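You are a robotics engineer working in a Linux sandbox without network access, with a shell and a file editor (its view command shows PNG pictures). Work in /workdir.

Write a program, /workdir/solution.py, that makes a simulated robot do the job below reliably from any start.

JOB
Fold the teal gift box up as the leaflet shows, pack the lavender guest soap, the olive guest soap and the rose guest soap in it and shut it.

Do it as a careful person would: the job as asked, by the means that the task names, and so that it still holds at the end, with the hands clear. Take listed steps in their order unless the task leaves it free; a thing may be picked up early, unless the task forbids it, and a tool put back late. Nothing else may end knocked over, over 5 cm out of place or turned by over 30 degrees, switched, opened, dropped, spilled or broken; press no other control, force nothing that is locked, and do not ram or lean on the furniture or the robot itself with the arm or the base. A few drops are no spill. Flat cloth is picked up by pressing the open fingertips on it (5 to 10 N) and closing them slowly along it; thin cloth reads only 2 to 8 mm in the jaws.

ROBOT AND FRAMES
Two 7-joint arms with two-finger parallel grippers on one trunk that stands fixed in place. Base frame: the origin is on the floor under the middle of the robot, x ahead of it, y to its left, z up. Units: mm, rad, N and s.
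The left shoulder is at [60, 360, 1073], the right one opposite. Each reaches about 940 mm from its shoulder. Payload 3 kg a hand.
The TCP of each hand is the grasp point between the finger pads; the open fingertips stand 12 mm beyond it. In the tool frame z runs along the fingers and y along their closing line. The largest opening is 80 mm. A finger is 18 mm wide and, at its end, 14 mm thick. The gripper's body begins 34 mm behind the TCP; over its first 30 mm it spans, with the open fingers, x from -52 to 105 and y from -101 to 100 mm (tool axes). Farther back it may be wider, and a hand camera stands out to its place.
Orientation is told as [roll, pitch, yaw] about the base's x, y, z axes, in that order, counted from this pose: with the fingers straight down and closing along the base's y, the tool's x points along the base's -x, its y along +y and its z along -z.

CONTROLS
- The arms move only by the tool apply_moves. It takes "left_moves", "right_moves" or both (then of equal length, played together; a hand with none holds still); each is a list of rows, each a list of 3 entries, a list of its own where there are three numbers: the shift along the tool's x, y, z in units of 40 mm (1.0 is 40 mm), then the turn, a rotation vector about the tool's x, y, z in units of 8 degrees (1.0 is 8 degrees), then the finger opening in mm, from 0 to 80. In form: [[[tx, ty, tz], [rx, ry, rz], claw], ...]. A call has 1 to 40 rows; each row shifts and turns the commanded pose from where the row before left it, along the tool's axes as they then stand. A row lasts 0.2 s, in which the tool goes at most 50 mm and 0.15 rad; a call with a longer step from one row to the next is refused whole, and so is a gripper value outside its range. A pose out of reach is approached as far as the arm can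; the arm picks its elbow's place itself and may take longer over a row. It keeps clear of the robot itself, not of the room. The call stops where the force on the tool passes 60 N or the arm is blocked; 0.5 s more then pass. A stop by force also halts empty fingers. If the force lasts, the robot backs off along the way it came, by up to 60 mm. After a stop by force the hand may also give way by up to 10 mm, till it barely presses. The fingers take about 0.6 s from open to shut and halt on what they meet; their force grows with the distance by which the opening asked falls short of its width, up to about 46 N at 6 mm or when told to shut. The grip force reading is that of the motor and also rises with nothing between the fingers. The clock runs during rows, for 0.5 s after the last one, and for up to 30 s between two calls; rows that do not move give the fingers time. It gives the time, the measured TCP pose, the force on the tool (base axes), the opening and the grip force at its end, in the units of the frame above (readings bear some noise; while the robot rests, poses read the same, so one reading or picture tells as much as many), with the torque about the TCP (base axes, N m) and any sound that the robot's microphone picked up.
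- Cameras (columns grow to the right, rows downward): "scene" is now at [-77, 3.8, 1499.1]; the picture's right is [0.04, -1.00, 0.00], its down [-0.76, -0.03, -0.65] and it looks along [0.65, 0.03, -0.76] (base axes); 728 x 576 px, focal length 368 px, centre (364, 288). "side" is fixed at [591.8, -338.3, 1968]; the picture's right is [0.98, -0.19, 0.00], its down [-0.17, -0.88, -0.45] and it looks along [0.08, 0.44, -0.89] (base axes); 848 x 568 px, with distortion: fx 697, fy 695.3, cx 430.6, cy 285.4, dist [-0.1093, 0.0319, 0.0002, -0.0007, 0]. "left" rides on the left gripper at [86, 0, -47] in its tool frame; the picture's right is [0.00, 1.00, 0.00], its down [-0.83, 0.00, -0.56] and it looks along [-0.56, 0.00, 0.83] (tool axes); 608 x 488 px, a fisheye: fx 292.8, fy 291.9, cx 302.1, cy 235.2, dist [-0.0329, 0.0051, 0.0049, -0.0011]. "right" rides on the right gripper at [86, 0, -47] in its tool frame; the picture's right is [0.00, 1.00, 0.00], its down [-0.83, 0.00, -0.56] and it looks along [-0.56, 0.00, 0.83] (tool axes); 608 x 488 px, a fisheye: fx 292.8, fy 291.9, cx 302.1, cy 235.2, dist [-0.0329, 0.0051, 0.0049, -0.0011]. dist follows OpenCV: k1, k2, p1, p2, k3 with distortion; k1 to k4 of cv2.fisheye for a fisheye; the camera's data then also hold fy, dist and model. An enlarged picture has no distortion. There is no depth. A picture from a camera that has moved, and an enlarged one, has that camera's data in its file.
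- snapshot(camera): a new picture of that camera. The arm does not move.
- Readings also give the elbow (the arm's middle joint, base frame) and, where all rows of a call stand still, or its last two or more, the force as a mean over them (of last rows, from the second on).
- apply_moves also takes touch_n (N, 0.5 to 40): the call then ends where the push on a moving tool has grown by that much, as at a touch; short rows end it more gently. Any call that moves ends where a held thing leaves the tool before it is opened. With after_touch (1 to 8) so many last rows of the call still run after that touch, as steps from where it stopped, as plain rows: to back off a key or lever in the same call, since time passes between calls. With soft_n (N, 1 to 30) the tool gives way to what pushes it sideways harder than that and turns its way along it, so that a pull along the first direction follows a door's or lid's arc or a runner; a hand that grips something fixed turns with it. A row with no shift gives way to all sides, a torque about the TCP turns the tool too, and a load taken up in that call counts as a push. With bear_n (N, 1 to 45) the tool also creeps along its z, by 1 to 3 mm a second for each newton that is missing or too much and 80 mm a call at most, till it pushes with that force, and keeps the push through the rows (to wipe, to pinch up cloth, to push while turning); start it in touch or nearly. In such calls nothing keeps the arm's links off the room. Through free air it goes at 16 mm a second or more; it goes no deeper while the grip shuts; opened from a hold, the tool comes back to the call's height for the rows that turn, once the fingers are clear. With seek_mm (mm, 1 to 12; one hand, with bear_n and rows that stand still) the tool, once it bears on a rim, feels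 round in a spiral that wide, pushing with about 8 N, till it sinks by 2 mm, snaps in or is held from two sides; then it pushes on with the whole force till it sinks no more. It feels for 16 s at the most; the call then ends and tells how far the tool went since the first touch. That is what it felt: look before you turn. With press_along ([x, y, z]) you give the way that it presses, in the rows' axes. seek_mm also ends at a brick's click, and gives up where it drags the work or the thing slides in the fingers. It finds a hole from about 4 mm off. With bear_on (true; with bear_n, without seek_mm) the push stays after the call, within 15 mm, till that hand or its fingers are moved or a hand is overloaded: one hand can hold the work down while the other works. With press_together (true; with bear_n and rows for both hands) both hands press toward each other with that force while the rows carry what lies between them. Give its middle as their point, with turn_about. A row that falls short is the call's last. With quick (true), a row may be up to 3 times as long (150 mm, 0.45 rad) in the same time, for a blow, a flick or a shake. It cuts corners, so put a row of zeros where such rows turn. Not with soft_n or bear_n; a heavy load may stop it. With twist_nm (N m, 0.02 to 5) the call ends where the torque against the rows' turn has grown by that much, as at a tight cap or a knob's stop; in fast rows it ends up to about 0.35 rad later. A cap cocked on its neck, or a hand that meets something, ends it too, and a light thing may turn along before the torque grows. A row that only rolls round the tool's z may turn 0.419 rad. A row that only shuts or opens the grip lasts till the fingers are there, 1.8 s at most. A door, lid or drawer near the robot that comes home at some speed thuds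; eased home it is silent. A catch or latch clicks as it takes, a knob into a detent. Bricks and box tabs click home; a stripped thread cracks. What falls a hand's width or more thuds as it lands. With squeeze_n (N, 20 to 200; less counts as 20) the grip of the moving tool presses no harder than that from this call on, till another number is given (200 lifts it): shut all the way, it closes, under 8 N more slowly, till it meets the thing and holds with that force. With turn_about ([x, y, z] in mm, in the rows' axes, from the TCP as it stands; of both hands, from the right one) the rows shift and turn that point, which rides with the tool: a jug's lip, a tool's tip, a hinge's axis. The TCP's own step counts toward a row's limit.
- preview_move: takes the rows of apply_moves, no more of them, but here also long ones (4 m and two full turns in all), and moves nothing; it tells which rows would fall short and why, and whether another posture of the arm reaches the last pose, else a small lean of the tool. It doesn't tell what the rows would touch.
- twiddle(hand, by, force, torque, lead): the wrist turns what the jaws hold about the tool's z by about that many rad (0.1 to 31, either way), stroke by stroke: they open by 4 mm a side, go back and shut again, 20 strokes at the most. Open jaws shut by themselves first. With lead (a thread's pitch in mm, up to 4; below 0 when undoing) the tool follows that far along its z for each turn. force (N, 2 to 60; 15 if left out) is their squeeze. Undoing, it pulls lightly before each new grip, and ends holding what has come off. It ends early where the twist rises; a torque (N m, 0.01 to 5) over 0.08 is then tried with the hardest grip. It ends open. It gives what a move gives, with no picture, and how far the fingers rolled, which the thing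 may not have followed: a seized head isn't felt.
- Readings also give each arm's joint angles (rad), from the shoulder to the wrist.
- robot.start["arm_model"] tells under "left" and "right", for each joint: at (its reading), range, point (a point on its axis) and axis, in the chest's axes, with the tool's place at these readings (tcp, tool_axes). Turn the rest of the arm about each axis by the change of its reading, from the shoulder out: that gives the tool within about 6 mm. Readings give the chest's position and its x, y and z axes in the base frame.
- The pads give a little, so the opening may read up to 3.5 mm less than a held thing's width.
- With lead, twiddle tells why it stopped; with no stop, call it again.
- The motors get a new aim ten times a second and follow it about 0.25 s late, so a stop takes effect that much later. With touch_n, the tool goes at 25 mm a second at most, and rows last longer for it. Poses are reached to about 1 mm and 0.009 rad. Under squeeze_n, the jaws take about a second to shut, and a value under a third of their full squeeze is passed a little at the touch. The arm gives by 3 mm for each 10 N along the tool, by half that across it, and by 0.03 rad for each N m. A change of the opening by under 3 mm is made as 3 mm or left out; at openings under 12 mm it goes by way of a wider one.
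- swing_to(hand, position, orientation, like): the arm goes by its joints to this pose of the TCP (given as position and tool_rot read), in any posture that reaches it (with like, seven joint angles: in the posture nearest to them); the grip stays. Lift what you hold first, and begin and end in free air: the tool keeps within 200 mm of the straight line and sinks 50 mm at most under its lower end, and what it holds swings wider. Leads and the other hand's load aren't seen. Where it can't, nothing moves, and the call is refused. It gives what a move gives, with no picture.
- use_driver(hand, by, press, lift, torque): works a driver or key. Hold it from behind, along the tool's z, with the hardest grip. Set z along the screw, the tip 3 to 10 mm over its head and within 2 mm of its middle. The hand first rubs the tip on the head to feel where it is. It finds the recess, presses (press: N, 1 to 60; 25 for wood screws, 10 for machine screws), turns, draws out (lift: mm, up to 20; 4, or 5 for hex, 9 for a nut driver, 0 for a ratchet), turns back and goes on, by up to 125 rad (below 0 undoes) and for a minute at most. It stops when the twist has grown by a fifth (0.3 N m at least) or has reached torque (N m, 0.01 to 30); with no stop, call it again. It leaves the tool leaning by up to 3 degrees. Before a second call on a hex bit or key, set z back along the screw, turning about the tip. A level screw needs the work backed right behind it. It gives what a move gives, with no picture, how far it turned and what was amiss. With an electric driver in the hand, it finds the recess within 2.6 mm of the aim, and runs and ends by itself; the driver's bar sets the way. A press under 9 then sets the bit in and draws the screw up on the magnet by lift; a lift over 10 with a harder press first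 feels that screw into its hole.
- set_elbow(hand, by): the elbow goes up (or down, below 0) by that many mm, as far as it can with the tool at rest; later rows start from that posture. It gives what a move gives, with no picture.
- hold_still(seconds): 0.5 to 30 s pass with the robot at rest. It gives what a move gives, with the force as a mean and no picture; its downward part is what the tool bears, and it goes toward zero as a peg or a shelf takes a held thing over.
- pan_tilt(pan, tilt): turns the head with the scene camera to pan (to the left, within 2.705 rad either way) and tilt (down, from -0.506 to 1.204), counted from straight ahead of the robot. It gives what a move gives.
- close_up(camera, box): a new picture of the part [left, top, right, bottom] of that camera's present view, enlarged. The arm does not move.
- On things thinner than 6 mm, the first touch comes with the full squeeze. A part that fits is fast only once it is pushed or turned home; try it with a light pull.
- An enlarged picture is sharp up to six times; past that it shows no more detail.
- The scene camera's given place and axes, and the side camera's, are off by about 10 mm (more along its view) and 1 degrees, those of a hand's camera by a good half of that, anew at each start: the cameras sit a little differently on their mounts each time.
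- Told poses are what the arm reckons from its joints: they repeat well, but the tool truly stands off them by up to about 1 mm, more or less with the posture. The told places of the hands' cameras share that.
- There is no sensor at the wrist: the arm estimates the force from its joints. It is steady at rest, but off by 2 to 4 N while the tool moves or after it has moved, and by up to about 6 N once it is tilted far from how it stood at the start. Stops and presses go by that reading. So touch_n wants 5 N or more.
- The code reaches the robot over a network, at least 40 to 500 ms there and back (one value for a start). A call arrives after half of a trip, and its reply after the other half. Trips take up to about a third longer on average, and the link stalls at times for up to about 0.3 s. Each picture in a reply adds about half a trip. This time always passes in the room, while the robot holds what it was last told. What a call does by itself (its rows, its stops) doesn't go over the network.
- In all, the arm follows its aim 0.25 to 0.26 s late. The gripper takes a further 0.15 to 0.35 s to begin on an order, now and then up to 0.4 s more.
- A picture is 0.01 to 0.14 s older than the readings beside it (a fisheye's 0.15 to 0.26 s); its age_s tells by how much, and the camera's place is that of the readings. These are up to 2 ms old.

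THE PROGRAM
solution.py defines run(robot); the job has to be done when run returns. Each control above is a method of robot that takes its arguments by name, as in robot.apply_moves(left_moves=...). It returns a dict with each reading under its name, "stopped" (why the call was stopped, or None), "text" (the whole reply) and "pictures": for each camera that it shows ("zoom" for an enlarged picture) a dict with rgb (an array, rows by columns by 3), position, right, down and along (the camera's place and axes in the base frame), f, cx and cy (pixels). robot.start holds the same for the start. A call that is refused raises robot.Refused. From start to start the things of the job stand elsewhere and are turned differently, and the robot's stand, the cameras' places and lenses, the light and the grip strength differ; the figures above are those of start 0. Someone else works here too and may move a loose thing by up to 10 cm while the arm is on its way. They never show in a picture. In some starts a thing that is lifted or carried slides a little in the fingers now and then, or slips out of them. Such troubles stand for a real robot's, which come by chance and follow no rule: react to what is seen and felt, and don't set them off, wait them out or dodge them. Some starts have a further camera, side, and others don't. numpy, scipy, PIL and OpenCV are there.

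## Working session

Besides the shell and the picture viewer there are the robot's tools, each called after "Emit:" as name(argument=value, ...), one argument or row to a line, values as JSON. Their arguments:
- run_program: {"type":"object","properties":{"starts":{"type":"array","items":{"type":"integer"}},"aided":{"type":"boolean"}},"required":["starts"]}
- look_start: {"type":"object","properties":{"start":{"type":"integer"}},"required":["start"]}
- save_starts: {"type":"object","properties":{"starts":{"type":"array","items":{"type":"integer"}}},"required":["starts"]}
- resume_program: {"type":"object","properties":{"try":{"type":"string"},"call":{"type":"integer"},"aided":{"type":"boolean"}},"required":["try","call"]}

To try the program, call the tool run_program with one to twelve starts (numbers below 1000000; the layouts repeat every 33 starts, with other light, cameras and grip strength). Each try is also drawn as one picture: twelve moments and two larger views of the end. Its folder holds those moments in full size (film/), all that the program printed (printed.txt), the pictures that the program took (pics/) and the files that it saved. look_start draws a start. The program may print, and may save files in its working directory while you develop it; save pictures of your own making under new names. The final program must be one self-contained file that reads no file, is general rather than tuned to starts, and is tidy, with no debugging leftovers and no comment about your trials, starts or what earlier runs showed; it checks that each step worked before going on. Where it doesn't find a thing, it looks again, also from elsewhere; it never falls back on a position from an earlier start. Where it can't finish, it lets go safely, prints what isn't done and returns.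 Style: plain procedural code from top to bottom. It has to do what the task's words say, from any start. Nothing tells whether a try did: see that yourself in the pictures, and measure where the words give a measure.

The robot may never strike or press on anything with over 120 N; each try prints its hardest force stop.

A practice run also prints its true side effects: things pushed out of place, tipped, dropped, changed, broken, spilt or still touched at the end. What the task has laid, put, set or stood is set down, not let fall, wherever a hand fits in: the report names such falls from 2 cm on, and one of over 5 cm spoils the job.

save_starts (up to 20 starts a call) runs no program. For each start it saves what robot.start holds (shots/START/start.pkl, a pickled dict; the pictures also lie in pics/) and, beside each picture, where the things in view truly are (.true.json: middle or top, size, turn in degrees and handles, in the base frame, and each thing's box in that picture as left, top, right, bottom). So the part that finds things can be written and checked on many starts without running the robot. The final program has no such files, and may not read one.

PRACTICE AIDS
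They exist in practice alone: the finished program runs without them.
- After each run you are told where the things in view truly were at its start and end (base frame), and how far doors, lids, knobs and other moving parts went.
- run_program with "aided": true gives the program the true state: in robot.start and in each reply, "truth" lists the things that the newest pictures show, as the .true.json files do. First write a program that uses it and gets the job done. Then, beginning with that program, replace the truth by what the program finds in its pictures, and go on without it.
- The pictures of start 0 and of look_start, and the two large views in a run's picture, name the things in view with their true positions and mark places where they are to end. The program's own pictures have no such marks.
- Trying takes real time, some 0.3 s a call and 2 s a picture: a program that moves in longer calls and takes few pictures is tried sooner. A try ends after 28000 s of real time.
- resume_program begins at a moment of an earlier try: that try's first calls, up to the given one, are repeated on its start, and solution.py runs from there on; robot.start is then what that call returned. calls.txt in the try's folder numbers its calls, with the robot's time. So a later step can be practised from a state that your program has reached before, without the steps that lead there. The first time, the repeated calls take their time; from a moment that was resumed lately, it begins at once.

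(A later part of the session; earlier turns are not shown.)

Emit:
run_program(
  starts=[3,36,69],
  aided=true,
)

```text
start 3: the program ran to its end; ended at 273 s after 103 calls; force stops 0; side effects: none; picture: runs/013_start3/film.png
truly, at the start (base frame, mm): teal gift box middle [502.0, -53.0, 750.0], turned -85.0 degrees; lavender guest soap middle [589.0, -343.0, 769.0], turned 93.0 degrees; teal gift box inside top [504.0, -53.0, 751.0], turned -85.0 degrees; olive guest soap middle [517.0, -342.0, 769.0], turned 90.0 degrees; rose guest soap middle [445.0, -341.0, 769.0], turned 87.0 degrees; soap drying board middle [517.0, -342.0, 753.0], turned 90.0 degrees; hand towel middle [384.0, -671.0, 1181.0], its own corners [[267.0, -643.0, 1053.0], [495.0, -712.0, 1055.0], [499.0, -689.0, 1063.0], [273.0, -633.0, 1064.0]], 6% lying open; teal gift box front wall middle [417.0, -60.0, 750.0], turned to -0.0 degrees (shut 90.0, open 0.0); teal gift box wall top middle [389.0, -62.0, 750.0], turned to -0.0 degrees (shut 90.0, open 0.0); teal gift box left side middle [493.0, 67.0, 750.0], turned to 0.0 degrees (shut 90.0, open 0.0); teal gift box back wall middle [588.0, -46.0, 750.0], turned to -0.0 degrees (shut 90.0, open 0.0); teal gift box left front ear middle [405.0, 60.0, 750.0], turned to -0.0 degrees (shut 90.0, open 0.0); teal gift box inner wall middle [363.0, -64.0, 750.0], turned to -0.0 degrees (shut 90.0, open 0.0); teal gift box left back ear middle [577.0, 74.0, 750.0], turned to 0.0 degrees (shut 90.0, open 0.0); teal gift box right side middle [512.0, -173.0, 750.0], turned to 0.0 degrees (shut 90.0, open 0.0); teal gift box right front ear middle [425.0, -180.0, 750.0], turned to -0.0 degrees (shut 90.0, open 0.0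)
truly, at the end (base frame, mm): teal gift box middle [512.0, -64.0, 750.0], turned -83.0 degrees; lavender guest soap middle [589.0, -343.0, 769.0], turned 93.0 degrees; teal gift box inside top [514.0, -64.0, 751.0], turned -83.0 degrees; olive guest soap middle [517.0, -342.0, 769.0], turned 90.0 degrees; rose guest soap middle [445.0, -341.0, 769.0], turned 87.0 degrees; teal gift box left back ear middle [560.0, 24.0, 783.0], turned to 89.1 degrees (shut 90.0, open 0.0); teal gift box left side middle [499.0, 41.0, 772.0], turned to 66.4 degrees (shut 90.0, open 0.0); teal gift box right front ear middle [448.0, -152.0, 779.0], turned to 53.6 degrees (shut 90.0, open 0.0); teal gift box left lid wing middle [666.0, 66.0, 750.0], turned to 0.0 degrees (shut 90.0, open 0.0); teal gift box left front ear middle [433.0, 8.0, 783.0], turned to 66.7 degrees (shut 90.0, open 0.0); soap drying board middle [517.0, -342.0, 753.0], turned 90.0 degrees; teal gift box right side middle [525.0, -165.0, 773.0], turned to 76.6 degrees (shut 90.0, open 0.0); teal gift box inner wall middle [374.0, -82.0, 750.0], turned to -0.0 degrees (shut 90.0, open 0.0); teal gift box wall top middle [400.0, -78.0, 750.0], turned to -0.0 degrees (shut 90.0, open 0.0); teal gift box front wall middle [427.0, -75.0, 750.0], turned to 0.0 degrees (shut 90.0, open 0.0); teal gift box back wall middle [598.0, -53.0, 750.0], turned to -0.0 degrees (shut 90.0, open 0.0)
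truly, parts that move: teal gift box front wall turns from 90 (shut) to 0 (open) degrees: -0 at the start, -0 to -0 on the way, 0 at the end; teal gift box wall top turns from 90 (shut) to 0 (open) degrees: -0 at the start, -0 to -0 on the way, -0 at the end; teal gift box left side turns from 90 (shut) to 0 (open) degrees: 0 at the start, 0 to 129.3 on the way, 66.4 at the end; teal gift box back wall turns from 90 (shut) to 0 (open) degrees: -0 at the start, -0 to -0 on the way, -0 at the end; teal gift box left front ear turns from 90 (shut) to 0 (open) degrees: -0 at the start, -0 to 128.8 on the way, 66.7 at the end; teal gift box inner wall turns from 90 (shut) to 0 (open) degrees: -0 at the start, -0 to -0 on the way, -0 at the end; teal gift box left back ear turns from 90 (shut) to 0 (open) degrees: 0 at the start, 0 to 151.5 on the way, 89.1 at the end; teal gift box right side turns from 90 (shut) to 0 (open) degrees: 0 at the start, 0 to 130.2 on the way, 76.6 at the end
9 RBE=92 box=[508, -55, 750] -86 t0 
end [-202.1   44.6  150. ] F [ 0.3 -0.8 -0.3] LS=66 RS=66 LFE=67 RFE=67 LBE=89 box=[507, -55, 750] -86 t0 
hold [-6.2 98.6  4.5] F [-6.3 -5.9 24.8] LS=66 RS=66 LFE=67 LBE=89 RBE=92 box=[508, -57, 750] -86 t0 
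FW edge [  19.5 -166.    -4.3] F [-1.  -2.2 -0.7] LS=66 RFE=67 LBE=89 RBE=92 box=[509, -57, 750] -86 t0 stopped in row 7 (right hand): touch
 arc [  20.  -154.7   36.2] F [-2.7 -3.2 -0.8] LS=66 RFE=67 LBE=89 RBE=92 box=[509, -57, 750] -86 t0 
 off [  20.6 -179.8   36.1] F [-1.3 -1.9 -0.7] LS=66 RFE=67 LBE=89 RBE=92 box=[509, -57, 750] -86 t0 
pre [  54.7 -183.9   11.6] F [-0.1 -3.7  0.8] LS=66 RFE=67 LBE=89 RBE=92 box=[509, -57, 750] -86 t0 
A1 [  54.6 -128.2   68.9] F [ 0.7 -2.6 -1.6] LS=66 RFE=67 LBE=89 RBE=92 box=[509, -57, 750] -86 t0 
A2 [ 54.4 -93.2  84.8] F [-2.1 -2.9  0.8] LS=66 RFE=67 LBE=89 RBE=92 box=[509, -57, 750] -86 t0 
open [ 54.3 -74.2  84.4] F [-2.8 -2.9  1.5] LS=66 RFE=67 LBE=89 RBE=92 box=[509, -57, 750] -86 t0 
B [ 53.9 -57.8  89.1] F [-2.  -3.9  1. ] LS=66 RS=66 RFE=67 LBE=89 RBE=92 box=[509, -57, 750] -86 t0 
B [ 54.3 -39.1  84.5] F [-1.2 -3.3  0.6] LS=66 RS=66 RFE=67 LBE=89 RBE=92 box=[509, -57, 750] -86 t0 
B [ 54.5 -25.5  70.3] F [-1.4 -2.6  0.5] LS=66 RS=66 RFE=67 LBE=89 RBE=92 box=[509, -57, 750] -86 t0 
B [ 52.3 -20.7  55.7] F [-2.6 -5.3  4.5] LS=66 RS=69 RFE=67 LBE=89 RBE=92 box=[509, -57, 750] -86 t0 
C [ 49.8 -22.1  44.9] F [-8.8 -7.6  8.9] RS=81 LFE=67 RFE=62 LBE=89 RBE=92 box=[511, -60, 750] -85 t0 
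C [ 53.9 -19.6  28.5] F [-1.5 -3.4  2. ] RS=77 LFE=67 RFE=56 LBE=89 RBE=92 box=[513, -64, 750] -83 t0 
C [ 53.8 -20.7  14.8] F [-2.3 -2.9  1.9] RS=80 LFE=67 RFE=54 LBE=89 RBE=92 box=[513, -64, 750] -83 t0 
pinch 28.0 0.0 [ 53.8 -52.6  14.5] F [-0.7 -1.   0.7] LS=66 RS=77 LFE=67 RFE=54 LBE=89 RBE=92 box=[512, -64, 750] -83 t0 
['stopped', 'text', 'clock', 'truth', 'pictures']
pinch 18.0 0.0 [ 54.  -54.9  14.3] F [-0.3 -0.2  0.3] LS=66 RS=77 LFE=67 RFE=54 LBE=89 RBE=92 box=[512, -64, 750] -83 t0 
['stopped', 'text', 'clock', 'truth', 'pictures']
pinch 12.0 0.1 [ 53.8 -56.8  14.4] F [-0.6 -0.6  0.4] LS=66 RS=77 LFE=67 RFE=54 LBE=89 RBE=92 box=[512, -64, 750] -83 t0 
['stopped', 'text', 'clock', 'truth', 'pictures']
pinch 0.0 29.8 [ 53.5 -57.7  14.4] F [-0.9 -0.4  0.6] LS=66 RS=77 LFE=67 RFE=54 LBE=89 RBE=92 box=[512, -64, 750] -83 t0 
['stopped', 'text', 'clock', 'truth', 'pictures']
end [ 199.6 -148.7  150.9] F [-2.6 -1.6 -1.1] LS=66 RS=77 LFE=67 RFE=54 LBE=89 box=[512, -64, 750] -83 t0

start 36: the program ran to its end; ended at 229 s after 103 calls; force stops 0; side effects: none; picture: runs/013_start36/film.png
truly, at the start (base frame, mm): teal gift box middle [502.0, -53.0, 750.0], turned -85.0 degrees; lavender guest soap middle [590.0, -342.0, 769.0], turned 93.0 degrees; teal gift box inside top [504.0, -53.0, 751.0], turned -85.0 degrees; olive guest soap middle [518.0, -342.0, 769.0], turned 90.0 degrees; rose guest soap middle [446.0, -341.0, 769.0], turned 87.0 degrees; hand towel middle [385.0, -671.0, 1181.0], its own corners [[267.0, -643.0, 1053.0], [496.0, -711.0, 1055.0], [500.0, -688.0, 1063.0], [273.0, -633.0, 1064.0]], 6% lying open; soap drying board middle [518.0, -342.0, 753.0], turned 90.0 degrees; teal gift box back wall middle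 [588.0, -46.0, 750.0], turned to -0.0 degrees (shut 90.0, open 0.0); teal gift box left back ear middle [577.0, 74.0, 750.0], turned to 0.0 degrees (shut 90.0, open 0.0); teal gift box lid middle [668.0, -39.0, 750.0], turned to -0.0 degrees (shut 90.0, open 0.0); teal gift box left lid wing middle [662.0, 70.0, 750.0], turned to 0.0 degrees (shut 90.0, open 0.0); teal gift box left side middle [492.0, 68.0, 750.0], turned to 0.0 degrees (shut 90.0, open 0.0); teal gift box right back ear middle [597.0, -166.0, 750.0], turned to 0.0 degrees (shut 90.0, open 0.0); teal gift box lid flap middle [744.0, -33.0, 750.0], turned to 0.0 degrees (shut 90.0, open 0.0); teal gift box right lid wing middle [680.0, -148.0, 750.0], turned to 0.0 degrees (shut 90.0, open 0.0); teal gift box right front ear middle [425.0, -180.0, 750.0], turned to -0.0 degrees (shut 90.0, open 0.0)
truly, at the end (base frame, mm): teal gift box middle [491.0, -65.0, 750.0], turned -87.0 degrees; lavender guest soap middle [590.0, -342.0, 769.0], turned 93.0 degrees; teal gift box inside top [492.0, -65.0, 751.0], turned -87.0 degrees; olive guest soap middle [518.0, -342.0, 769.0], turned 90.0 degrees; rose guest soap middle [446.0, -341.0, 769.0], turned 87.0 degrees; teal gift box right front ear middle [425.0, -149.0, 782.0], turned to 65.8 degrees (shut 90.0, open 0.0); teal gift box right side middle [496.0, -170.0, 772.0], turned to 68.6 degrees (shut 90.0, open 0.0); teal gift box left back ear middle [548.0, 20.0, 782.0], turned to 82.3 degrees (shut 90.0, open 0.0); teal gift box left side middle [485.0, 41.0, 772.0], turned to 66.3 degrees (shut 90.0, open 0.0); teal gift box wall top middle [378.0, -71.0, 750.0], turned to 1.0 degrees (shut 90.0, open 0.0); teal gift box inner wall middle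 [351.0, -73.0, 751.0], turned to 1.2 degrees (shut 90.0, open 0.0); teal gift box front wall middle [405.0, -70.0, 750.0], turned to 0.0 degrees (shut 90.0, open 0.0); teal gift box right back ear middle [552.0, -142.0, 782.0], turned to 91.4 degrees (shut 90.0, open 0.0); teal gift box left lid wing middle [653.0, 54.0, 750.0], turned to 0.0 degrees (shut 90.0, open 0.0); soap drying board middle [518.0, -342.0, 753.0], turned 90.0 degrees; teal gift box left front ear middle [416.0, 13.0, 782.0], turned to 65.4 degrees (shut 90.0, open 0.0)
truly, parts that move: teal gift box back wall turns from 90 (shut) to 0 (open) degrees: -0 at the start, -0 to 0.1 on the way, -0 at the end; teal gift box left back ear turns from 90 (shut) to 0 (open) degrees: 0 at the start, 0 to 138.6 on the way, 82.3 at the end; teal gift box lid turns from 90 (shut) to 0 (open) degrees: -0 at the start, -0 to -0 on the way, 0 at the end; teal gift box left lid wing turns from 90 (shut) to 0 (open) degrees: 0 at the start, 0 to 0 on the way, 0 at the end; teal gift box left side turns from 90 (shut) to 0 (open) degrees: 0 at the start, 0 to 130.4 on the way, 66.3 at the end; teal gift box right back ear turns from 90 (shut) to 0 (open) degrees: 0 at the start, 0 to 157.3 on the way, 91.4 at the end; teal gift box lid flap turns from 90 (shut) to 0 (open) degrees: 0 at the start, 0 to 0 on the way, 0 at the end; teal gift box right lid wing turns from 90 (shut) to 0 (open) degrees: 0 at the start, 0 to 0 on the way, 0 at the end
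 RS=66 LFE=66 LBE=83 RBE=92 box=[506, -54, 750] -85 t0 
FW edge [  18.1 -164.4   -1.6] F [-0.8 -2.3  0.7] LS=66 RFE=66 LBE=83 RBE=92 box=[506, -54, 750] -85 t0 stopped in row 7 (right hand): touch
 arc [  19.2 -153.6   38. ] F [-0.6 -0.1  1.2] LS=66 RFE=66 LBE=83 RBE=92 WT=1 IW=1 box=[506, -54, 750] -85 t0 
 off [  20.5 -178.6   37.4] F [0.3 0.8 1.9] LS=66 RFE=66 LBE=83 RBE=92 WT=1 IW=1 box=[506, -54, 750] -85 t0 
pre [  54.9 -184.7   10.8] F [-1.3 -0.8  0.7] LS=66 RFE=66 LBE=83 RBE=92 WT=1 IW=1 box=[506, -54, 750] -85 t0 
A1 [  55.  -127.9   68.4] F [ 0.6 -0.1  1.5] LS=66 RFE=66 LBE=83 RBE=92 WT=1 IW=1 box=[506, -54, 750] -85 t0 
A2 [ 55.2 -93.9  84. ] F [-0.5 -0.1  0.8] LS=66 RS=66 RFE=66 LBE=83 RBE=92 WT=1 IW=1 box=[506, -54, 750] -85 t0 
open [ 55.5 -74.5  84.4] F [-0.2  0.   1. ] LS=66 RS=66 RFE=66 LBE=83 RBE=92 WT=1 IW=1 box=[506, -54, 750] -85 t0 
B [ 55.9 -60.1  87.2] F [ 0.1 -0.6  1.3] LS=66 RS=66 RFE=66 LBE=83 RBE=92 WT=1 IW=1 box=[506, -54, 750] -85 t0 
B [ 55.9 -60.1  87.4] F [ 0.2 -0.6  1.3] LS=66 RS=66 RFE=66 LBE=83 RBE=92 WT=1 IW=1 box=[506, -54, 750] -85 t0 
B [ 55.2 -45.6  74.1] F [ 0.3 -1.2  1. ] LS=66 RS=66 RFE=66 LBE=83 RBE=92 WT=1 IW=1 box=[506, -54, 750] -85 t0 
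B [ 55.2 -40.9  57.6] F [ 1.2 -1.4  1.8] LS=66 RS=66 RFE=66 LBE=83 RBE=92 WT=1 IW=1 box=[506, -54, 750] -85 t0 
C [ 55.4 -40.3  45.9] F [-0.1 -0.5  1.2] LS=66 RS=66 RFE=66 LBE=83 RBE=92 WT=1 IW=1 box=[506, -54, 750] -85 t0 
C [ 54.5 -40.4  32.3] F [ 0.5 -1.6  1.4] LS=66 RS=66 RFE=66 LBE=83 RBE=92 WT=1 IW=1 box=[506, -54, 750] -85 t0 
C [ 54.8 -40.2  18.5] F [ 0.3 -1.7  1.8] LS=66 RS=66 RFE=66 LBE=83 RBE=92 WT=1 IW=1 box=[507, -54, 750] -85 t0 
pinch 28.0 0.1 [ 54.2 -72.7  17.9] F [ 0.9 -1.   1.4] LS=66 RS=66 LFE=66 RFE=66 LBE=83 RBE=92 WT=1 IW=1 box=[506, -54, 750] -85 t0 
['stopped', 'text', 'clock', 'truth', 'pictures']
pinch 18.0 0.1 [ 54.1 -74.6  17.6] F [ 1.1 -0.9  0.9] LS=66 RS=66 LFE=66 RFE=66 LBE=83 RBE=92 WT=1 IW=1 box=[506, -54, 750] -85 t0 
['stopped', 'text', 'clock', 'truth', 'pictures']
pinch 12.0 0.0 [ 54.3 -76.8  17.7] F [ 0.9 -0.1  1.3] LS=66 RS=66 LFE=66 RFE=66 LBE=83 RBE=92 WT=1 IW=1 box=[506, -54, 750] -85 t0 
['stopped', 'text', 'clock', 'truth', 'pictures']
pinch 2.8 64.0 [ 54.3 -77.8  17.7] F [ 0.6 -0.4  0.9] LS=66 RS=69 LFE=65 RFE=88 LBE=82 RBE=91 WT=1 IW=1 box=[490, -64, 750] -87 t0 
['stopped', 'text', 'clock', 'truth', 'pictures']
end [ 162.1 -131.6  130. ] F [1.3 0.1 1.4] LS=66 RS=69 LFE=65 RFE=66 LBE=82 RBE=91 WT=1 IW=1 box=[491, -65, 750] -87 t0

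start 69: the program ran to its end; ended at 229 s after 103 calls; force stops 0; side effects: none; picture: runs/013_start69/film.png
truly, at the start (base frame, mm): teal gift box middle [502.0, -53.0, 750.0], turned -85.0 degrees; lavender guest soap middle [590.0, -342.0, 769.0], turned 93.0 degrees; teal gift box inside top [504.0, -53.0, 751.0], turned -85.0 degrees; olive guest soap middle [518.0, -342.0, 769.0], turned 90.0 degrees; rose guest soap middle [446.0, -341.0, 769.0], turned 87.0 degrees; teal gift box back wall middle [588.0, -46.0, 750.0], turned to -0.0 degrees (shut 90.0, open 0.0); teal gift box lid middle [668.0, -39.0, 750.0], turned to -0.0 degrees (shut 90.0, open 0.0); soap drying board middle [518.0, -342.0, 753.0], turned 90.0 degrees; hand towel middle [385.0, -671.0, 1181.0], its own corners [[267.0, -643.0, 1053.0], [496.0, -711.0, 1055.0], [500.0, -688.0, 1063.0], [273.0, -633.0, 1064.0]], 6% lying open; teal gift box left lid wing middle [662.0, 70.0, 750.0], turned to 0.0 degrees (shut 90.0, open 0.0); teal gift box left back ear middle [577.0, 74.0, 750.0], turned to 0.0 degrees (shut 90.0, open 0.0); teal gift box lid flap middle [744.0, -33.0, 750.0], turned to 0.0 degrees (shut 90.0, open 0.0); teal gift box right lid wing middle [680.0, -148.0, 750.0], turned to 0.0 degrees (shut 90.0, open 0.0); teal gift box right back ear middle [597.0, -166.0, 750.0], turned to 0.0 degrees (shut 90.0, open 0.0); teal gift box left side middle [492.0, 68.0, 750.0], turned to 0.0 degrees (shut 90.0, open 0.0); teal gift box right front ear middle [425.0, -180.0, 750.0], turned to -0.0 degrees (shut 90.0, open 0.0)
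truly, at the end (base frame, mm): teal gift box middle [493.0, -65.0, 750.0], turned -88.0 degrees; lavender guest soap middle [590.0, -342.0, 769.0], turned 93.0 degrees; teal gift box inside top [494.0, -65.0, 751.0], turned -88.0 degrees; olive guest soap middle [518.0, -342.0, 769.0], turned 90.0 degrees; rose guest soap middle [446.0, -341.0, 769.0], turned 87.0 degrees; teal gift box right front ear middle [426.0, -148.0, 782.0], turned to 66.7 degrees (shut 90.0, open 0.0); teal gift box right side middle [497.0, -170.0, 772.0], turned to 68.7 degrees (shut 90.0, open 0.0); teal gift box left side middle [488.0, 41.0, 772.0], turned to 66.3 degrees (shut 90.0, open 0.0); teal gift box left back ear middle [551.0, 19.0, 782.0], turned to 81.3 degrees (shut 90.0, open 0.0); soap drying board middle [518.0, -342.0, 753.0], turned 90.0 degrees; teal gift box left front ear middle [420.0, 13.0, 783.0], turned to 67.9 degrees (shut 90.0, open 0.0); teal gift box wall top middle [380.0, -70.0, 750.0], turned to 0.0 degrees (shut 90.0, open 0.0); teal gift box left lid wing middle [657.0, 52.0, 750.0], turned to 0.0 degrees (shut 90.0, open 0.0); teal gift box inner wall middle [353.0, -71.0, 750.0], turned to 0.2 degrees (shut 90.0, open 0.0); teal gift box front wall middle [407.0, -69.0, 750.0], turned to 0.0 degrees (shut 90.0, open 0.0); teal gift box right back ear middle [553.0, -142.0, 782.0], turned to 91.5 degrees (shut 90.0, open 0.0)
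truly, parts that move: teal gift box back wall turns from 90 (shut) to 0 (open) degrees: -0 at the start, -0 to 0.4 on the way, -0 at the end; teal gift box lid turns from 90 (shut) to 0 (open) degrees: -0 at the start, -0 to -0 on the way, 0 at the end; teal gift box left lid wing turns from 90 (shut) to 0 (open) degrees: 0 at the start, 0 to 0 on the way, 0 at the end; teal gift box left back ear turns from 90 (shut) to 0 (open) degrees: 0 at the start, 0 to 140 on the way, 81.3 at the end; teal gift box lid flap turns from 90 (shut) to 0 (open) degrees: 0 at the start, 0 to 0 on the way, 0 at the end; teal gift box right lid wing turns from 90 (shut) to 0 (open) degrees: 0 at the start, 0 to 0 on the way, 0 at the end; teal gift box right back ear turns from 90 (shut) to 0 (open) degrees: 0 at the start, 0 to 157.4 on the way, 91.5 at the end; teal gift box left side turns from 90 (shut) to 0 (open) degrees: 0 at the start, 0 to 129.8 on the way, 66.3 at the end
 t0 
end [-199.5   52.7  150. ] F [ 0.6 -1.2 -0.7] LS=66 RS=67 LFE=68 RFE=67 LBE=82 box=[505, -54, 750] -85 t0 
hold [-8.  97.7  4.1] F [-6.  -8.1 25.1] LS=66 RS=67 LFE=68 LBE=82 RBE=92 box=[505, -54, 750] -85 t0 
FW edge [  19.  -164.9   -3. ] F [-0.3 -2.8 -1.8] LS=66 RFE=67 LBE=82 RBE=92 box=[505, -54, 750] -85 t0 stopped in row 5 (right hand): touch
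 arc [  19.8 -155.3   36.8] F [-0.2 -5.  -1.6] LS=66 RFE=67 LBE=82 RBE=92 FW=11 WT=9 IW=8 box=[505, -54, 750] -85 t0 
 off [  20.4 -180.4   36.6] F [ 0.6  0.6 -0.6] LS=66 RFE=66 LBE=82 RBE=92 box=[505, -54, 750] -85 t0 
pre [  54.4 -184.8   11.5] F [-0.7  0.5 -0.3] LS=66 RFE=66 LBE=82 RBE=92 box=[505, -54, 750] -85 t0 
A1 [  54.5 -128.2   68.1] F [-1.1 -0.4 -0.7] LS=66 RFE=66 LBE=82 RBE=92 box=[506, -54, 750] -85 t0 
A2 [ 54.8 -93.6  84.9] F [-1.3  0.5 -1.9] LS=66 RS=67 RFE=66 LBE=82 RBE=92 box=[506, -54, 750] -85 t0 
open [ 54.8 -74.5  84.5] F [-1.3  0.7 -2. ] LS=66 RS=67 RFE=66 LBE=82 RBE=92 box=[506, -54, 750] -85 t0 
B [ 54.5 -59.6  87.7] F [ 1.1 -0.1 -1.4] LS=66 RS=67 RFE=66 LBE=82 RBE=92 box=[506, -54, 750] -85 t0 
B [ 54.4 -59.6  87.8] F [ 1.4  0.1 -1.2] LS=66 RS=67 RFE=66 LBE=82 RBE=92 box=[506, -54, 750] -85 t0 
B [ 54.2 -45.3  74.2] F [ 0.3 -2.7 -0.3] LS=66 RS=67 RFE=66 LBE=82 RBE=92 box=[506, -54, 750] -85 t0 
B [ 54.1 -40.5  57.5] F [ 0.4 -1.1 -0.4] LS=66 RS=67 RFE=66 LBE=82 RBE=92 box=[506, -54, 750] -85 t0 
C [ 53.9 -40.3  46.5] F [-1.5 -1.3 -0.2] LS=66 RS=67 RFE=66 LBE=82 RBE=92 box=[506, -54, 750] -85 t0 
C [ 53.6 -40.4  32.3] F [-1.  -0.5 -0.6] LS=66 RS=67 RFE=66 LBE=82 RBE=92 box=[506, -54, 750] -85 t0 
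C [ 53.5 -40.4  18.5] F [-0.4 -0.1 -0.2] LS=66 RS=67 RFE=66 LBE=82 RBE=92 box=[506, -54, 750] -85 t0 
pinch 28.1 0.1 [ 53.5 -72.7  18. ] F [-0.6  0.3 -0.7] LS=66 RS=67 LFE=68 RFE=66 LBE=82 RBE=92 box=[506, -54, 750] -85 t0 
['stopped', 'text', 'clock', 'truth', 'pictures']
pinch 18.0 0.0 [ 53.8 -74.7  18. ] F [-0.5  0.8 -0.9] LS=66 RS=67 LFE=68 RFE=67 LBE=82 RBE=92 box=[506, -54, 750] -85 t0 
['stopped', 'text', 'clock', 'truth', 'pictures']
pinch 11.9 0.1 [ 53.6 -76.3  17.9] F [-0.5  0.7 -1.5] LS=66 RS=67 LFE=68 RFE=68 LBE=82 RBE=92 box=[506, -54, 750] -85 t0 
['stopped', 'text', 'clock', 'truth', 'pictures']
pinch 2.9 28.6 [ 53.3 -77.4  18.1] F [-0.9  0.7 -1. ] LS=66 RS=69 LFE=68 RFE=87 LBE=81 RBE=92 box=[492, -64, 750] -88 t0 
['stopped', 'text', 'clock', 'truth', 'pictures']
end [ 170.2 -137.2  134.1] F [-1.4 -1.3 -1.7] LS=66 RS=69 LFE=68 RFE=67 LBE=81 RBE=92 box=[493, -65, 750] -88 t0
```

```bash
cd /workdir; ls; ls dev runs; cat dev/lib0.py
```

```text
dev
pics
runs
shots
solution.py
start0
tools_truth.py
dev:
e1.py
e2.py
e3.py
e4.py
e5.py
e6.py
fold0.py
lib0.py
mont.py
r1.py
r2.py

runs:
002_start0
003_start0
004_start3
005_start3
006_start3
007_start3
008_start3
009_start3
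010_start3
011_start3
012_start3
013_start3
013_start36
013_start69
import numpy as np, cv2, pickle, time
from scipy.spatial.transform import Rotation as Rot
R0 = np.diag([-1.0, 1.0, -1.0])
S = {}
def rpy2R(r): return Rot.from_euler("xyz", r).as_matrix() @ R0
def R2rpy(R): return Rot.from_matrix(R @ R0.T).as_euler("xyz")
def note(r):
    if "left_position" in r: S["r"] = r
    if r.get("truth"):
        for t in r["truth"]: S.setdefault("truth", {})[t["name"].replace("teal gift box", "box")] = t
    return r
def init(robot):
    S["robot"] = robot; note(robot.start)
    if "r" not in S: note(robot.hold_still(seconds=0.5))
    S["grip"] = {h: min(80, max(0, S["r"][h + "_gripper_width"])) for h in ("left", "right")}
def pose(h): return np.array(S["r"][h + "_position"], float), rpy2R(S["r"][h + "_tool_rot"])
def force(h): return np.array(S["r"][h + "_ft_force"], float)
def aim(h): return S.setdefault("aim", {}).get(h) or pose(h)
def play(h, path, **kw):
    for i in range(0, len(path), 40):
        part = path[i:i + 40]
        r = note(S["robot"].apply_moves(**{h + "_moves": rows_for(h, part)}, **kw))
        S["aim"][h] = None if r["stopped"] or "bear_n" in kw or "soft_n" in kw else part[-1][:2]
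        if r["stopped"] and "as much as was asked" not in r["stopped"]: print("!!", r["stopped"], at(h))
        if r["stopped"]: break
    return r
def sync(h): S["aim"][h] = None
def rows_for(h, path):
    p, R = aim(h); rows = []
    for q, Q, g in path:
        rows.append([(R.T @ (q - p) / 40).tolist(), (Rot.from_matrix(R.T @ Q).as_rotvec() / np.radians(8)).tolist(), float(g)])
        p, R = q, Q
    return rows
def line(p, R, q, Q, g, step=40, turn=0.13, n=None):
    q = np.array(q, float); v = Rot.from_matrix(R.T @ Q).as_rotvec()
    n = n or int(max(1, np.ceil(np.linalg.norm(q - p) / step), np.ceil(np.linalg.norm(v) / turn)))
    return [(p + (q - p) * k / n, R @ Rot.from_rotvec(v * k / n).as_matrix(), g) for k in range(1, n + 1)]
def go(h, q, Q=None, g=None, step=40, turn=0.13, **kw):
    p, R = aim(h)
    if Q is None: Q = R
    if g is None: g = S["grip"][h]
    S["grip"][h] = g
    path = line(p, R, q, Q, g, step, turn)
    return play(h, path, **kw)
def frame(z, x):
    z = np.array(z, float); z /= np.linalg.norm(z); x = np.array(x, float); x -= z * (x @ z); x /= np.linalg.norm(x)
    return np.column_stack([x, np.cross(z, x), z])
def proj(c, P):
    d = np.asarray(P, float) - c["position"]
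    x, y, z = d @ c["right"], d @ c["down"], d @ c["along"]
    if c.get("model") == "fisheye":
        r = np.hypot(x, y); t = np.arctan2(r, z); k = c["dist"]
        s = t * (1 + k[0]*t**2 + k[1]*t**4 + k[2]*t**6 + k[3]*t**8) / np.maximum(r, 1e-9)
        x, y = x * s, y * s
    else:
        x, y = x / z, y / z
        if c.get("model") == "radial":
            k = c["dist"]; r2 = x*x + y*y; s = 1 + k[0]*r2 + k[1]*r2*r2; x, y = x*s, y*s
    return np.stack([c["cx"] + c["f"] * x, c["cy"] + c.get("fy", c["f"]) * y], -1)
def snap(cam):
    r = note(S["robot"].snapshot(camera=cam)); S.setdefault("cam", {})[cam] = r["pictures"][cam]; return r["pictures"][cam]
def zoom(cam, P, half, name=None):
    c = S.get("cam", {}).get(cam) or S["robot"].start.get("pictures", {}).get(cam) or snap(cam)
    u = proj(c, P); k = c["f"] * half / np.linalg.norm(np.array(P) - c["position"])
    H, W = c["rgb"].shape[:2]
    box = [max(0, u[0] - k * W / H), max(0, u[1] - k), min(W, u[0] + k * W / H), min(H, u[1] + k)]
    z = note(S["robot"].close_up(camera=cam, box=[int(round(b)) for b in box]))["pictures"]["zoom"]
    if name: save(name, z)
    return z
def save(name, z):
    cv2.imwrite(name + ".png", z["rgb"][..., ::-1]); pickle.dump((z, {k: v for k, v in S["r"].items() if k != "pictures"}, S.get("truth")), open(name + ".pkl", "wb"))
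ABBR = {"left side":"LS","right side":"RS","left front ear":"LFE","right front ear":"RFE","left back ear":"LBE","right back ear":"RBE","front wall":"FW","wall top":"WT","inner wall":"IW","back wall":"BW","lid":"LID","left lid wing":"LW","right lid wing":"RW","lid flap":"FL"}
def angles():
    T = {t["name"].replace("teal gift box", "box"): t for t in S["r"].get("truth") or []}
    s = " ".join(f"{a}={T['box '+k]['now']:.0f}" for k, a in ABBR.items() if "box " + k in T and abs(T['box '+k]['now']) > 0.4)
    if "box" in T: s += f" box={[int(v) for v in T['box']['centre']]} {T['box']['yaw']:.0f} t{T['box']['tilt']}"
    return s
def true_box():
    T = S["truth"]; c = np.array(T["box"]["centre"]); a = np.radians(T["box"]["yaw"])
    S["B"] = (np.array([c[0], c[1], c[2] - 1.5]), Rot.from_euler("z", a).as_matrix())
def W(p): return S["B"][0] + S["B"][1] @ np.array(p, float)
def Wv(p): return S["B"][1] @ np.array(p, float)
def L(p): return S["B"][1].T @ (np.array(p, float) - S["B"][0])
def Lv(p): return S["B"][1].T @ np.array(p, float)
def rep(tag, h, pt=(0, 0, 12)):
    p, R = pose(h)
    snd = [l for l in S["r"]["text"].split("\n") if "sound" in l.lower() or "click" in l.lower()]
    print(tag, np.round(L(p + R @ np.array(pt, float)), 1), "F", np.round(Lv(force(h)), 1), angles(), (S["r"]["stopped"] or "").replace("the force on the tool changed by as much as was asked; the commanded pose now lies on the row's line, as far along as the tool got","touch"), *snd)
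np.set_printoptions(suppress=True, precision=1, linewidth=200)
TIP = np.array([0, 0, 12.0])
def att(cam, lx=0, ly=0):
    """box-frame attitude: camera heading (deg from box +x), lean of the wrist toward box x / y (deg)"""
    z = -np.array([np.tan(np.radians(lx)), np.tan(np.radians(ly)), 1.0])
    return frame(z, [np.cos(np.radians(cam)), np.sin(np.radians(cam)), 0])
def tip(h, p, A=None, g=None, pt=TIP, **kw):
    Q = aim(h)[1] if A is None else S["B"][1] @ A
    return go(h, W(p) - Q @ np.array(pt, float), Q, g, **kw)
def tips(h, pts, A, g=None, pt=TIP, step=8, **kw):
    p, R = aim(h); path = []
    if g is None: g = S["grip"][h]
    S["grip"][h] = g
    for k, q in enumerate(pts):
        Q = S["B"][1] @ (A[k] if isinstance(A, list) else A)
        q = W(q) - Q @ np.array(pt, float)
        path += line(p, R, q, Q, g, step); p, R = q, Q
    return play(h, path, **kw)
def at(h, pt=TIP):
    p, R = pose(h); return L(p + R @ np.array(pt, float))
def bear(h, n):
    sync(h)
    return note(S["robot"].apply_moves(**{h + "_moves": [[[0,0,0],[0,0,0],S["grip"][h]]]*5}, bear_n=n, bear_on=True, press_along=(pose(h)[1].T@[0,0,-1]).tolist()))
def hold(h, x, y, A, g, n=25, zt=70):
    tips(h, [[*at(h)[:2], max(zt, at(h)[2])], [x, y, zt], [x, y, 12]], A, g, step=30)
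    tip(h, [x, y, 0], A, touch_n=6); bear(h, n); rep("hold", h)
```

```bash
cd /workdir; cat dev/fold0.py dev/e6.py; cat dev/mont.py dev/r1.py; cat tools_truth.py
```

```text
Z = np.array([0, 0, 1.0])
HAND = {-1: "left", 1: "right"}
def out_att(s, lean=12, ly=0): return att(0 if s > 0 else 180, s * lean, ly)
def wait(t): return note(S["robot"].hold_still(seconds=t))
def up(h, z=90):
    sync(h); tips(h, [[*at(h)[:2], z]], S["B"][1].T @ aim(h)[1], step=20); sync(h)
def edge_lift(h, A, edge, n, rad, top, name):
    n = np.array([*n, 0.0]); e = np.array([*edge, 0.0])
    E = (0, -13 * np.sign(A[:, 1] @ n), 12)
    tips(h, [e + 8 * n + 90 * Z, e + 8 * n + 6 * Z], A, 0, E, step=30)
    tip(h, e + 8 * n - 5 * Z, A, pt=E, touch_n=5, step=1)
    z0 = at(h, E)[2] + 0.7
    tips(h, [e + 8 * n + (z0 + 1) * Z, e + 5 * n + z0 * Z], A, pt=E)
    tip(h, e - 6 * n + z0 * Z, A, pt=E, touch_n=5, step=1); p0 = at(h, E); rep(name + " edge", h, E)
    tips(h, [[*(p0 - n * (rad * (1 - np.cos(a)) + 2.5))[:2], z0 + rad * np.sin(a)] for a in np.radians([0, 0, *np.arange(3, top + 1, 3)])], A, pt=E, step=2); rep(" arc", h, E)
    tips(h, [at(h, E) + 25 * n], A, pt=E); rep(" off", h, E)
def flap_up(s, x0, y, rad, amax, t, name, r):
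    h = HAND[s]
    edge_lift(h, att(270), (s * (x0 + rad), y), (s, 0), rad, 42, name)
    A = out_att(s); E = (-8.7, 0, 12)
    P = lambda t, r, dz=0: [s*(x0 + r*np.cos(t) + 1.5*np.sin(t)), y, 1.5 + r*np.sin(t) - 1.5*np.cos(t) - dz]
    pts = [[s*(x0+rad+15), y, 30], [s*(x0+rad+6), y, 5.5]] + [P(t, rad - 2, 9) for t in np.radians(np.arange(20, 61, 5))] + [P(t, r) for t in np.radians(np.arange(70, amax + 1, 5))]
    tips(h, pts, A, pt=E, step=4); rep(" over", h, E)
    wait(t); up(h); rep(" rest", h)
def ear(s, f, amax, t):
    h = HAND[s]
    def key(d, g):
        a = np.radians(d); yaw = np.interp(d, [10, 60], [28, 8])
        A = att((0 if s > 0 else 180) - s * f * yaw, s * np.interp(d, [110, 140], [12, 5]))
        r = np.interp(d, [90, 91, 120, 170], [46, 28.6, 28.6, 60])
        off = 1.5 + np.interp(d, [130, 160, 180], [0, 3, 3])
        corner = np.array([s * (100 - r * np.sin(a)), f * (58.2 + r * np.cos(a)), 13]) + off * np.array([s * np.cos(a), f * np.sin(a), 0])
        E = np.array([-8.7 if d <= 90 else 8.7, g / 2 * np.sign(A[1, 1] * f), 0])
        c = corner - A @ E; c[2] = np.interp(d, [30, 60, 120, 150], [13, 17, 17, 11])
        return c, A
    def sweep(ds, g, **kw):
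        k = [key(d, g) for d in ds]
        tips(h, [c for c, A in k], [A for c, A in k], g, step=5, **kw); rep(f"ear {s} {f} {ds[-1]}", h)
    c, A = key(-10, 80)
    tips(h, [c + [s * 15, 0, 75], c + [s * 12, 0, 48]], A, 80, step=25)
    tips(h, [c], A, touch_n=10); rep("down", h)
    sweep(range(0, 61, 10), 80, touch_n=12)
    tips(h, [key(60, 80)[0]], key(60, 80)[1], 40)
    sweep(range(90, 131, 10), 40, touch_n=12)
    if amax > 130: sweep(range(140, amax + 1, 10), 40, touch_n=12)
    if t: wait(t)
    sweep(range(amax, 109, -10), 40); up(h); rep(" rest", h)
def tray_a():
    tip("left", [-180, 0, 100], att(270), 0)
    tip("right", [50, 0, 150], att(0, 12), 50)
    snap("scene"); true_box()
    hold("right", 50, 0, out_att(1), 50, 22)
    flap_up(-1, 96.5, 0, 48, 130, 6, "LS", 38)
    up("right"); tip("right", [170, 0, 90], att(270), 0); true_box()
    hold("left", -50, 0, out_att(-1), 50, 22)
    flap_up(1, 96.5, 0, 48, 130, 6, "RS", 38)
    ear(1, 1, 160, 5); ear(1, -1, 130, 0)
    up("left"); tip("left", [-150, 0, 90]); true_box()
    hold("right", 22, 0, out_att(1), 40, 18)
    ear(-1, 1, 150, 5); ear(-1, -1, 130, 0)
    up("right"); tip("right", [200, -150, 150]); tip("left", [-200, 50, 150]); true_box()
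    zoom("scene", W([0, 0, 20]), 150, "z1"); rep("end", "left")

def front():
    hold("left", -8, 98, out_att(-1, 10), 80, 25)
    h = "right"
    edge_lift(h, att(0), (20, -162.3), (0, -1), 101, 24, "FW")
    A = att(0, 8, -10); g = 38
    E = (0, (g / 2 + 13) * np.sign(A[1, 1]), 12)
    pts = [[54, -180, 40], [54, -172, 14]]
    tips(h, pts, A, 0, (0, 13 * np.sign(A[1, 1]), 12), step=15); rep("pre", h)
    E0 = (0, 13 * np.sign(A[1, 1]), 12)
    pts = [[54, -170, 7.5]] + [[54, -61.6 - 101 * np.cos(a), 1.5 + 101 * np.sin(a) - 9] for a in np.radians(np.arange(9, 50, 4))]
    tips(h, pts, A, 0, E0, step=5, touch_n=20); rep("A1", h, E0)
    pts = [[54, -61.6 - 88 * np.cos(a) - 1.5, 1.5 + 88 * np.sin(a)] for a in np.radians(np.arange(55, 71, 5))]
    tips(h, pts, att(0, 8), 0, E0, step=5, touch_n=20); rep("A2", h, E0)
    A = att(0, 8)
    tips(h, [pts[-1]], A, g, E0); rep("open", h, E)
    for aa in ((0,), (15, 30), (45, 60), (70, 80, 86)):
        tips(h, [[54, -58 + 38 * np.sin(a), 51 + 38 * np.cos(a)] for a in np.radians(aa)], A, g, E, step=5, touch_n=20); rep("B", h, E)
    zoom("scene", W([0, -50, 30]), 120, "z2")
    for z in (42, 28, 14):
        tips(h, [[54, -20, z]], A, g, E, step=5, touch_n=25); rep("C", h, E)
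    up("left"); tip("left", [-200, 50, 150])
    for g, y in ((28, -53), (18, -55), (12, -57), (0, -58)):
        tips(h, [[54, y, 14]] * 4, A, g); rep(f"pinch {S['r'][h + '_gripper_width']} {S['r'][h + '_grasp_force']}", h)
        print([k for k in S["r"] if not k.startswith(("left", "right", "chest", "head"))])
    tips(h, [[54, y, 14]], A, 30); up(h); tip(h, [200, -150, 150]); rep("end", h)
    zoom("scene", W([0, 0, 30]), 120, "z3")
def run(robot):
    init(robot); true_box(); tray_a(); front()
import sys, cv2, numpy as np
# usage: mont.py out cols width files...
out, cols, w = sys.argv[1], int(sys.argv[2]), int(sys.argv[3]); fs = sys.argv[4:]
ims=[]
for f in fs:
    im=cv2.imread(f); im=cv2.resize(im,(w,int(im.shape[0]*w/im.shape[1])),interpolation=cv2.INTER_AREA)
    cv2.putText(im,f.split('/')[-1][:-4] if len(set(x.rsplit('/',1)[0] for x in fs))==1 else f.split('runs/')[-1][:-4],(4,14),0,0.5,(0,255,255),1,cv2.LINE_AA); ims.append(im)
h=max(i.shape[0] for i in ims); rows=(len(ims)+cols-1)//cols
M=np.zeros((h*rows,w*cols,3),np.uint8)
for k,i in enumerate(ims): M[k//cols*h:k//cols*h+i.shape[0],k%cols*w:k%cols*w+w]=i
cv2.imwrite(out,M)
from lib0 import *
def rect(z,O,U,V,ur,vr,s,grid=10,lab=20):
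    u=np.arange(ur[0],ur[1],1/s); v=np.arange(vr[0],vr[1],1/s); uu,vv=np.meshgrid(u,v)
    P=O+uu[...,None]*U+vv[...,None]*V; q=proj(z,P).astype(np.float32)
    im=cv2.remap(z['rgb'],q[...,0],q[...,1],cv2.INTER_CUBIC)[...,::-1].copy(); ov=im.copy()
    for a in range(int(np.ceil(ur[0]/grid))*grid,ur[1],grid):
        cv2.line(ov,(int((a-ur[0])*s),0),(int((a-ur[0])*s),9999),(0,0,255) if a==0 else (255,255,0),1)
        if a%lab==0: cv2.putText(im,str(a),(int((a-ur[0])*s),12),0,0.4,(0,255,255),1);cv2.putText(ov,str(a),(int((a-ur[0])*s),12),0,0.4,(0,255,255),1)
    for a in range(int(np.ceil(vr[0]/grid))*grid,vr[1],grid):
        cv2.line(ov,(0,int((a-vr[0])*s)),(9999,int((a-vr[0])*s)),(0,0,255) if a==0 else (255,255,0),1)
        if a%lab==0: cv2.putText(im,str(a),(0,int((a-vr[0])*s)),0,0.4,(0,255,255),1);cv2.putText(ov,str(a),(0,int((a-vr[0])*s)),0,0.4,(0,255,255),1)
    return cv2.addWeighted(im,0.75,ov,0.25,0)
if __name__=='__main__':
  out=[]
  for n,ax,ur,vr,s,g,l in (('gd',1,(-60,20),(-45,45),7,5,10),('gc',0,(-60,20),(-45,45),7,5,10),('hc',0,(-260,20),(-160,155),2,20,40),('hd',1,(-260,20),(-160,155),2,20,40)):
    z,r,t=pickle.load(open(f'../runs/003_start0/{n}.pkl','rb'))
    R=rpy2R(r['left_tool_rot']); out.append(rect(z,np.array(r['left_position']),R[:,2],R[:,ax],ur,vr,s,g,l)[:630,:560])
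  cv2.imwrite('../pics/a.png',np.vstack([np.hstack(out[:2]),np.hstack(out[2:])]))
  z,r,t=pickle.load(open(f'../runs/003_start0/top.pkl','rb'))
  a=np.radians(-25.3)
  cv2.imwrite('../pics/b.png',rect(z,np.array([627,318.3,746.]),np.array([np.cos(a),np.sin(a),0]),np.array([-np.sin(a),np.cos(a),0]),(-170,170),(-190,290),2.5,20,20))
import json,glob,sys
def truth(s):
    d={}
    for f in glob.glob(f'/workdir/shots/{s}/pics/*.true.json'):
        for t in json.load(open(f))['things']:
            t=dict(t); t.pop('box',None); d[t['name']]=t
    return d
```

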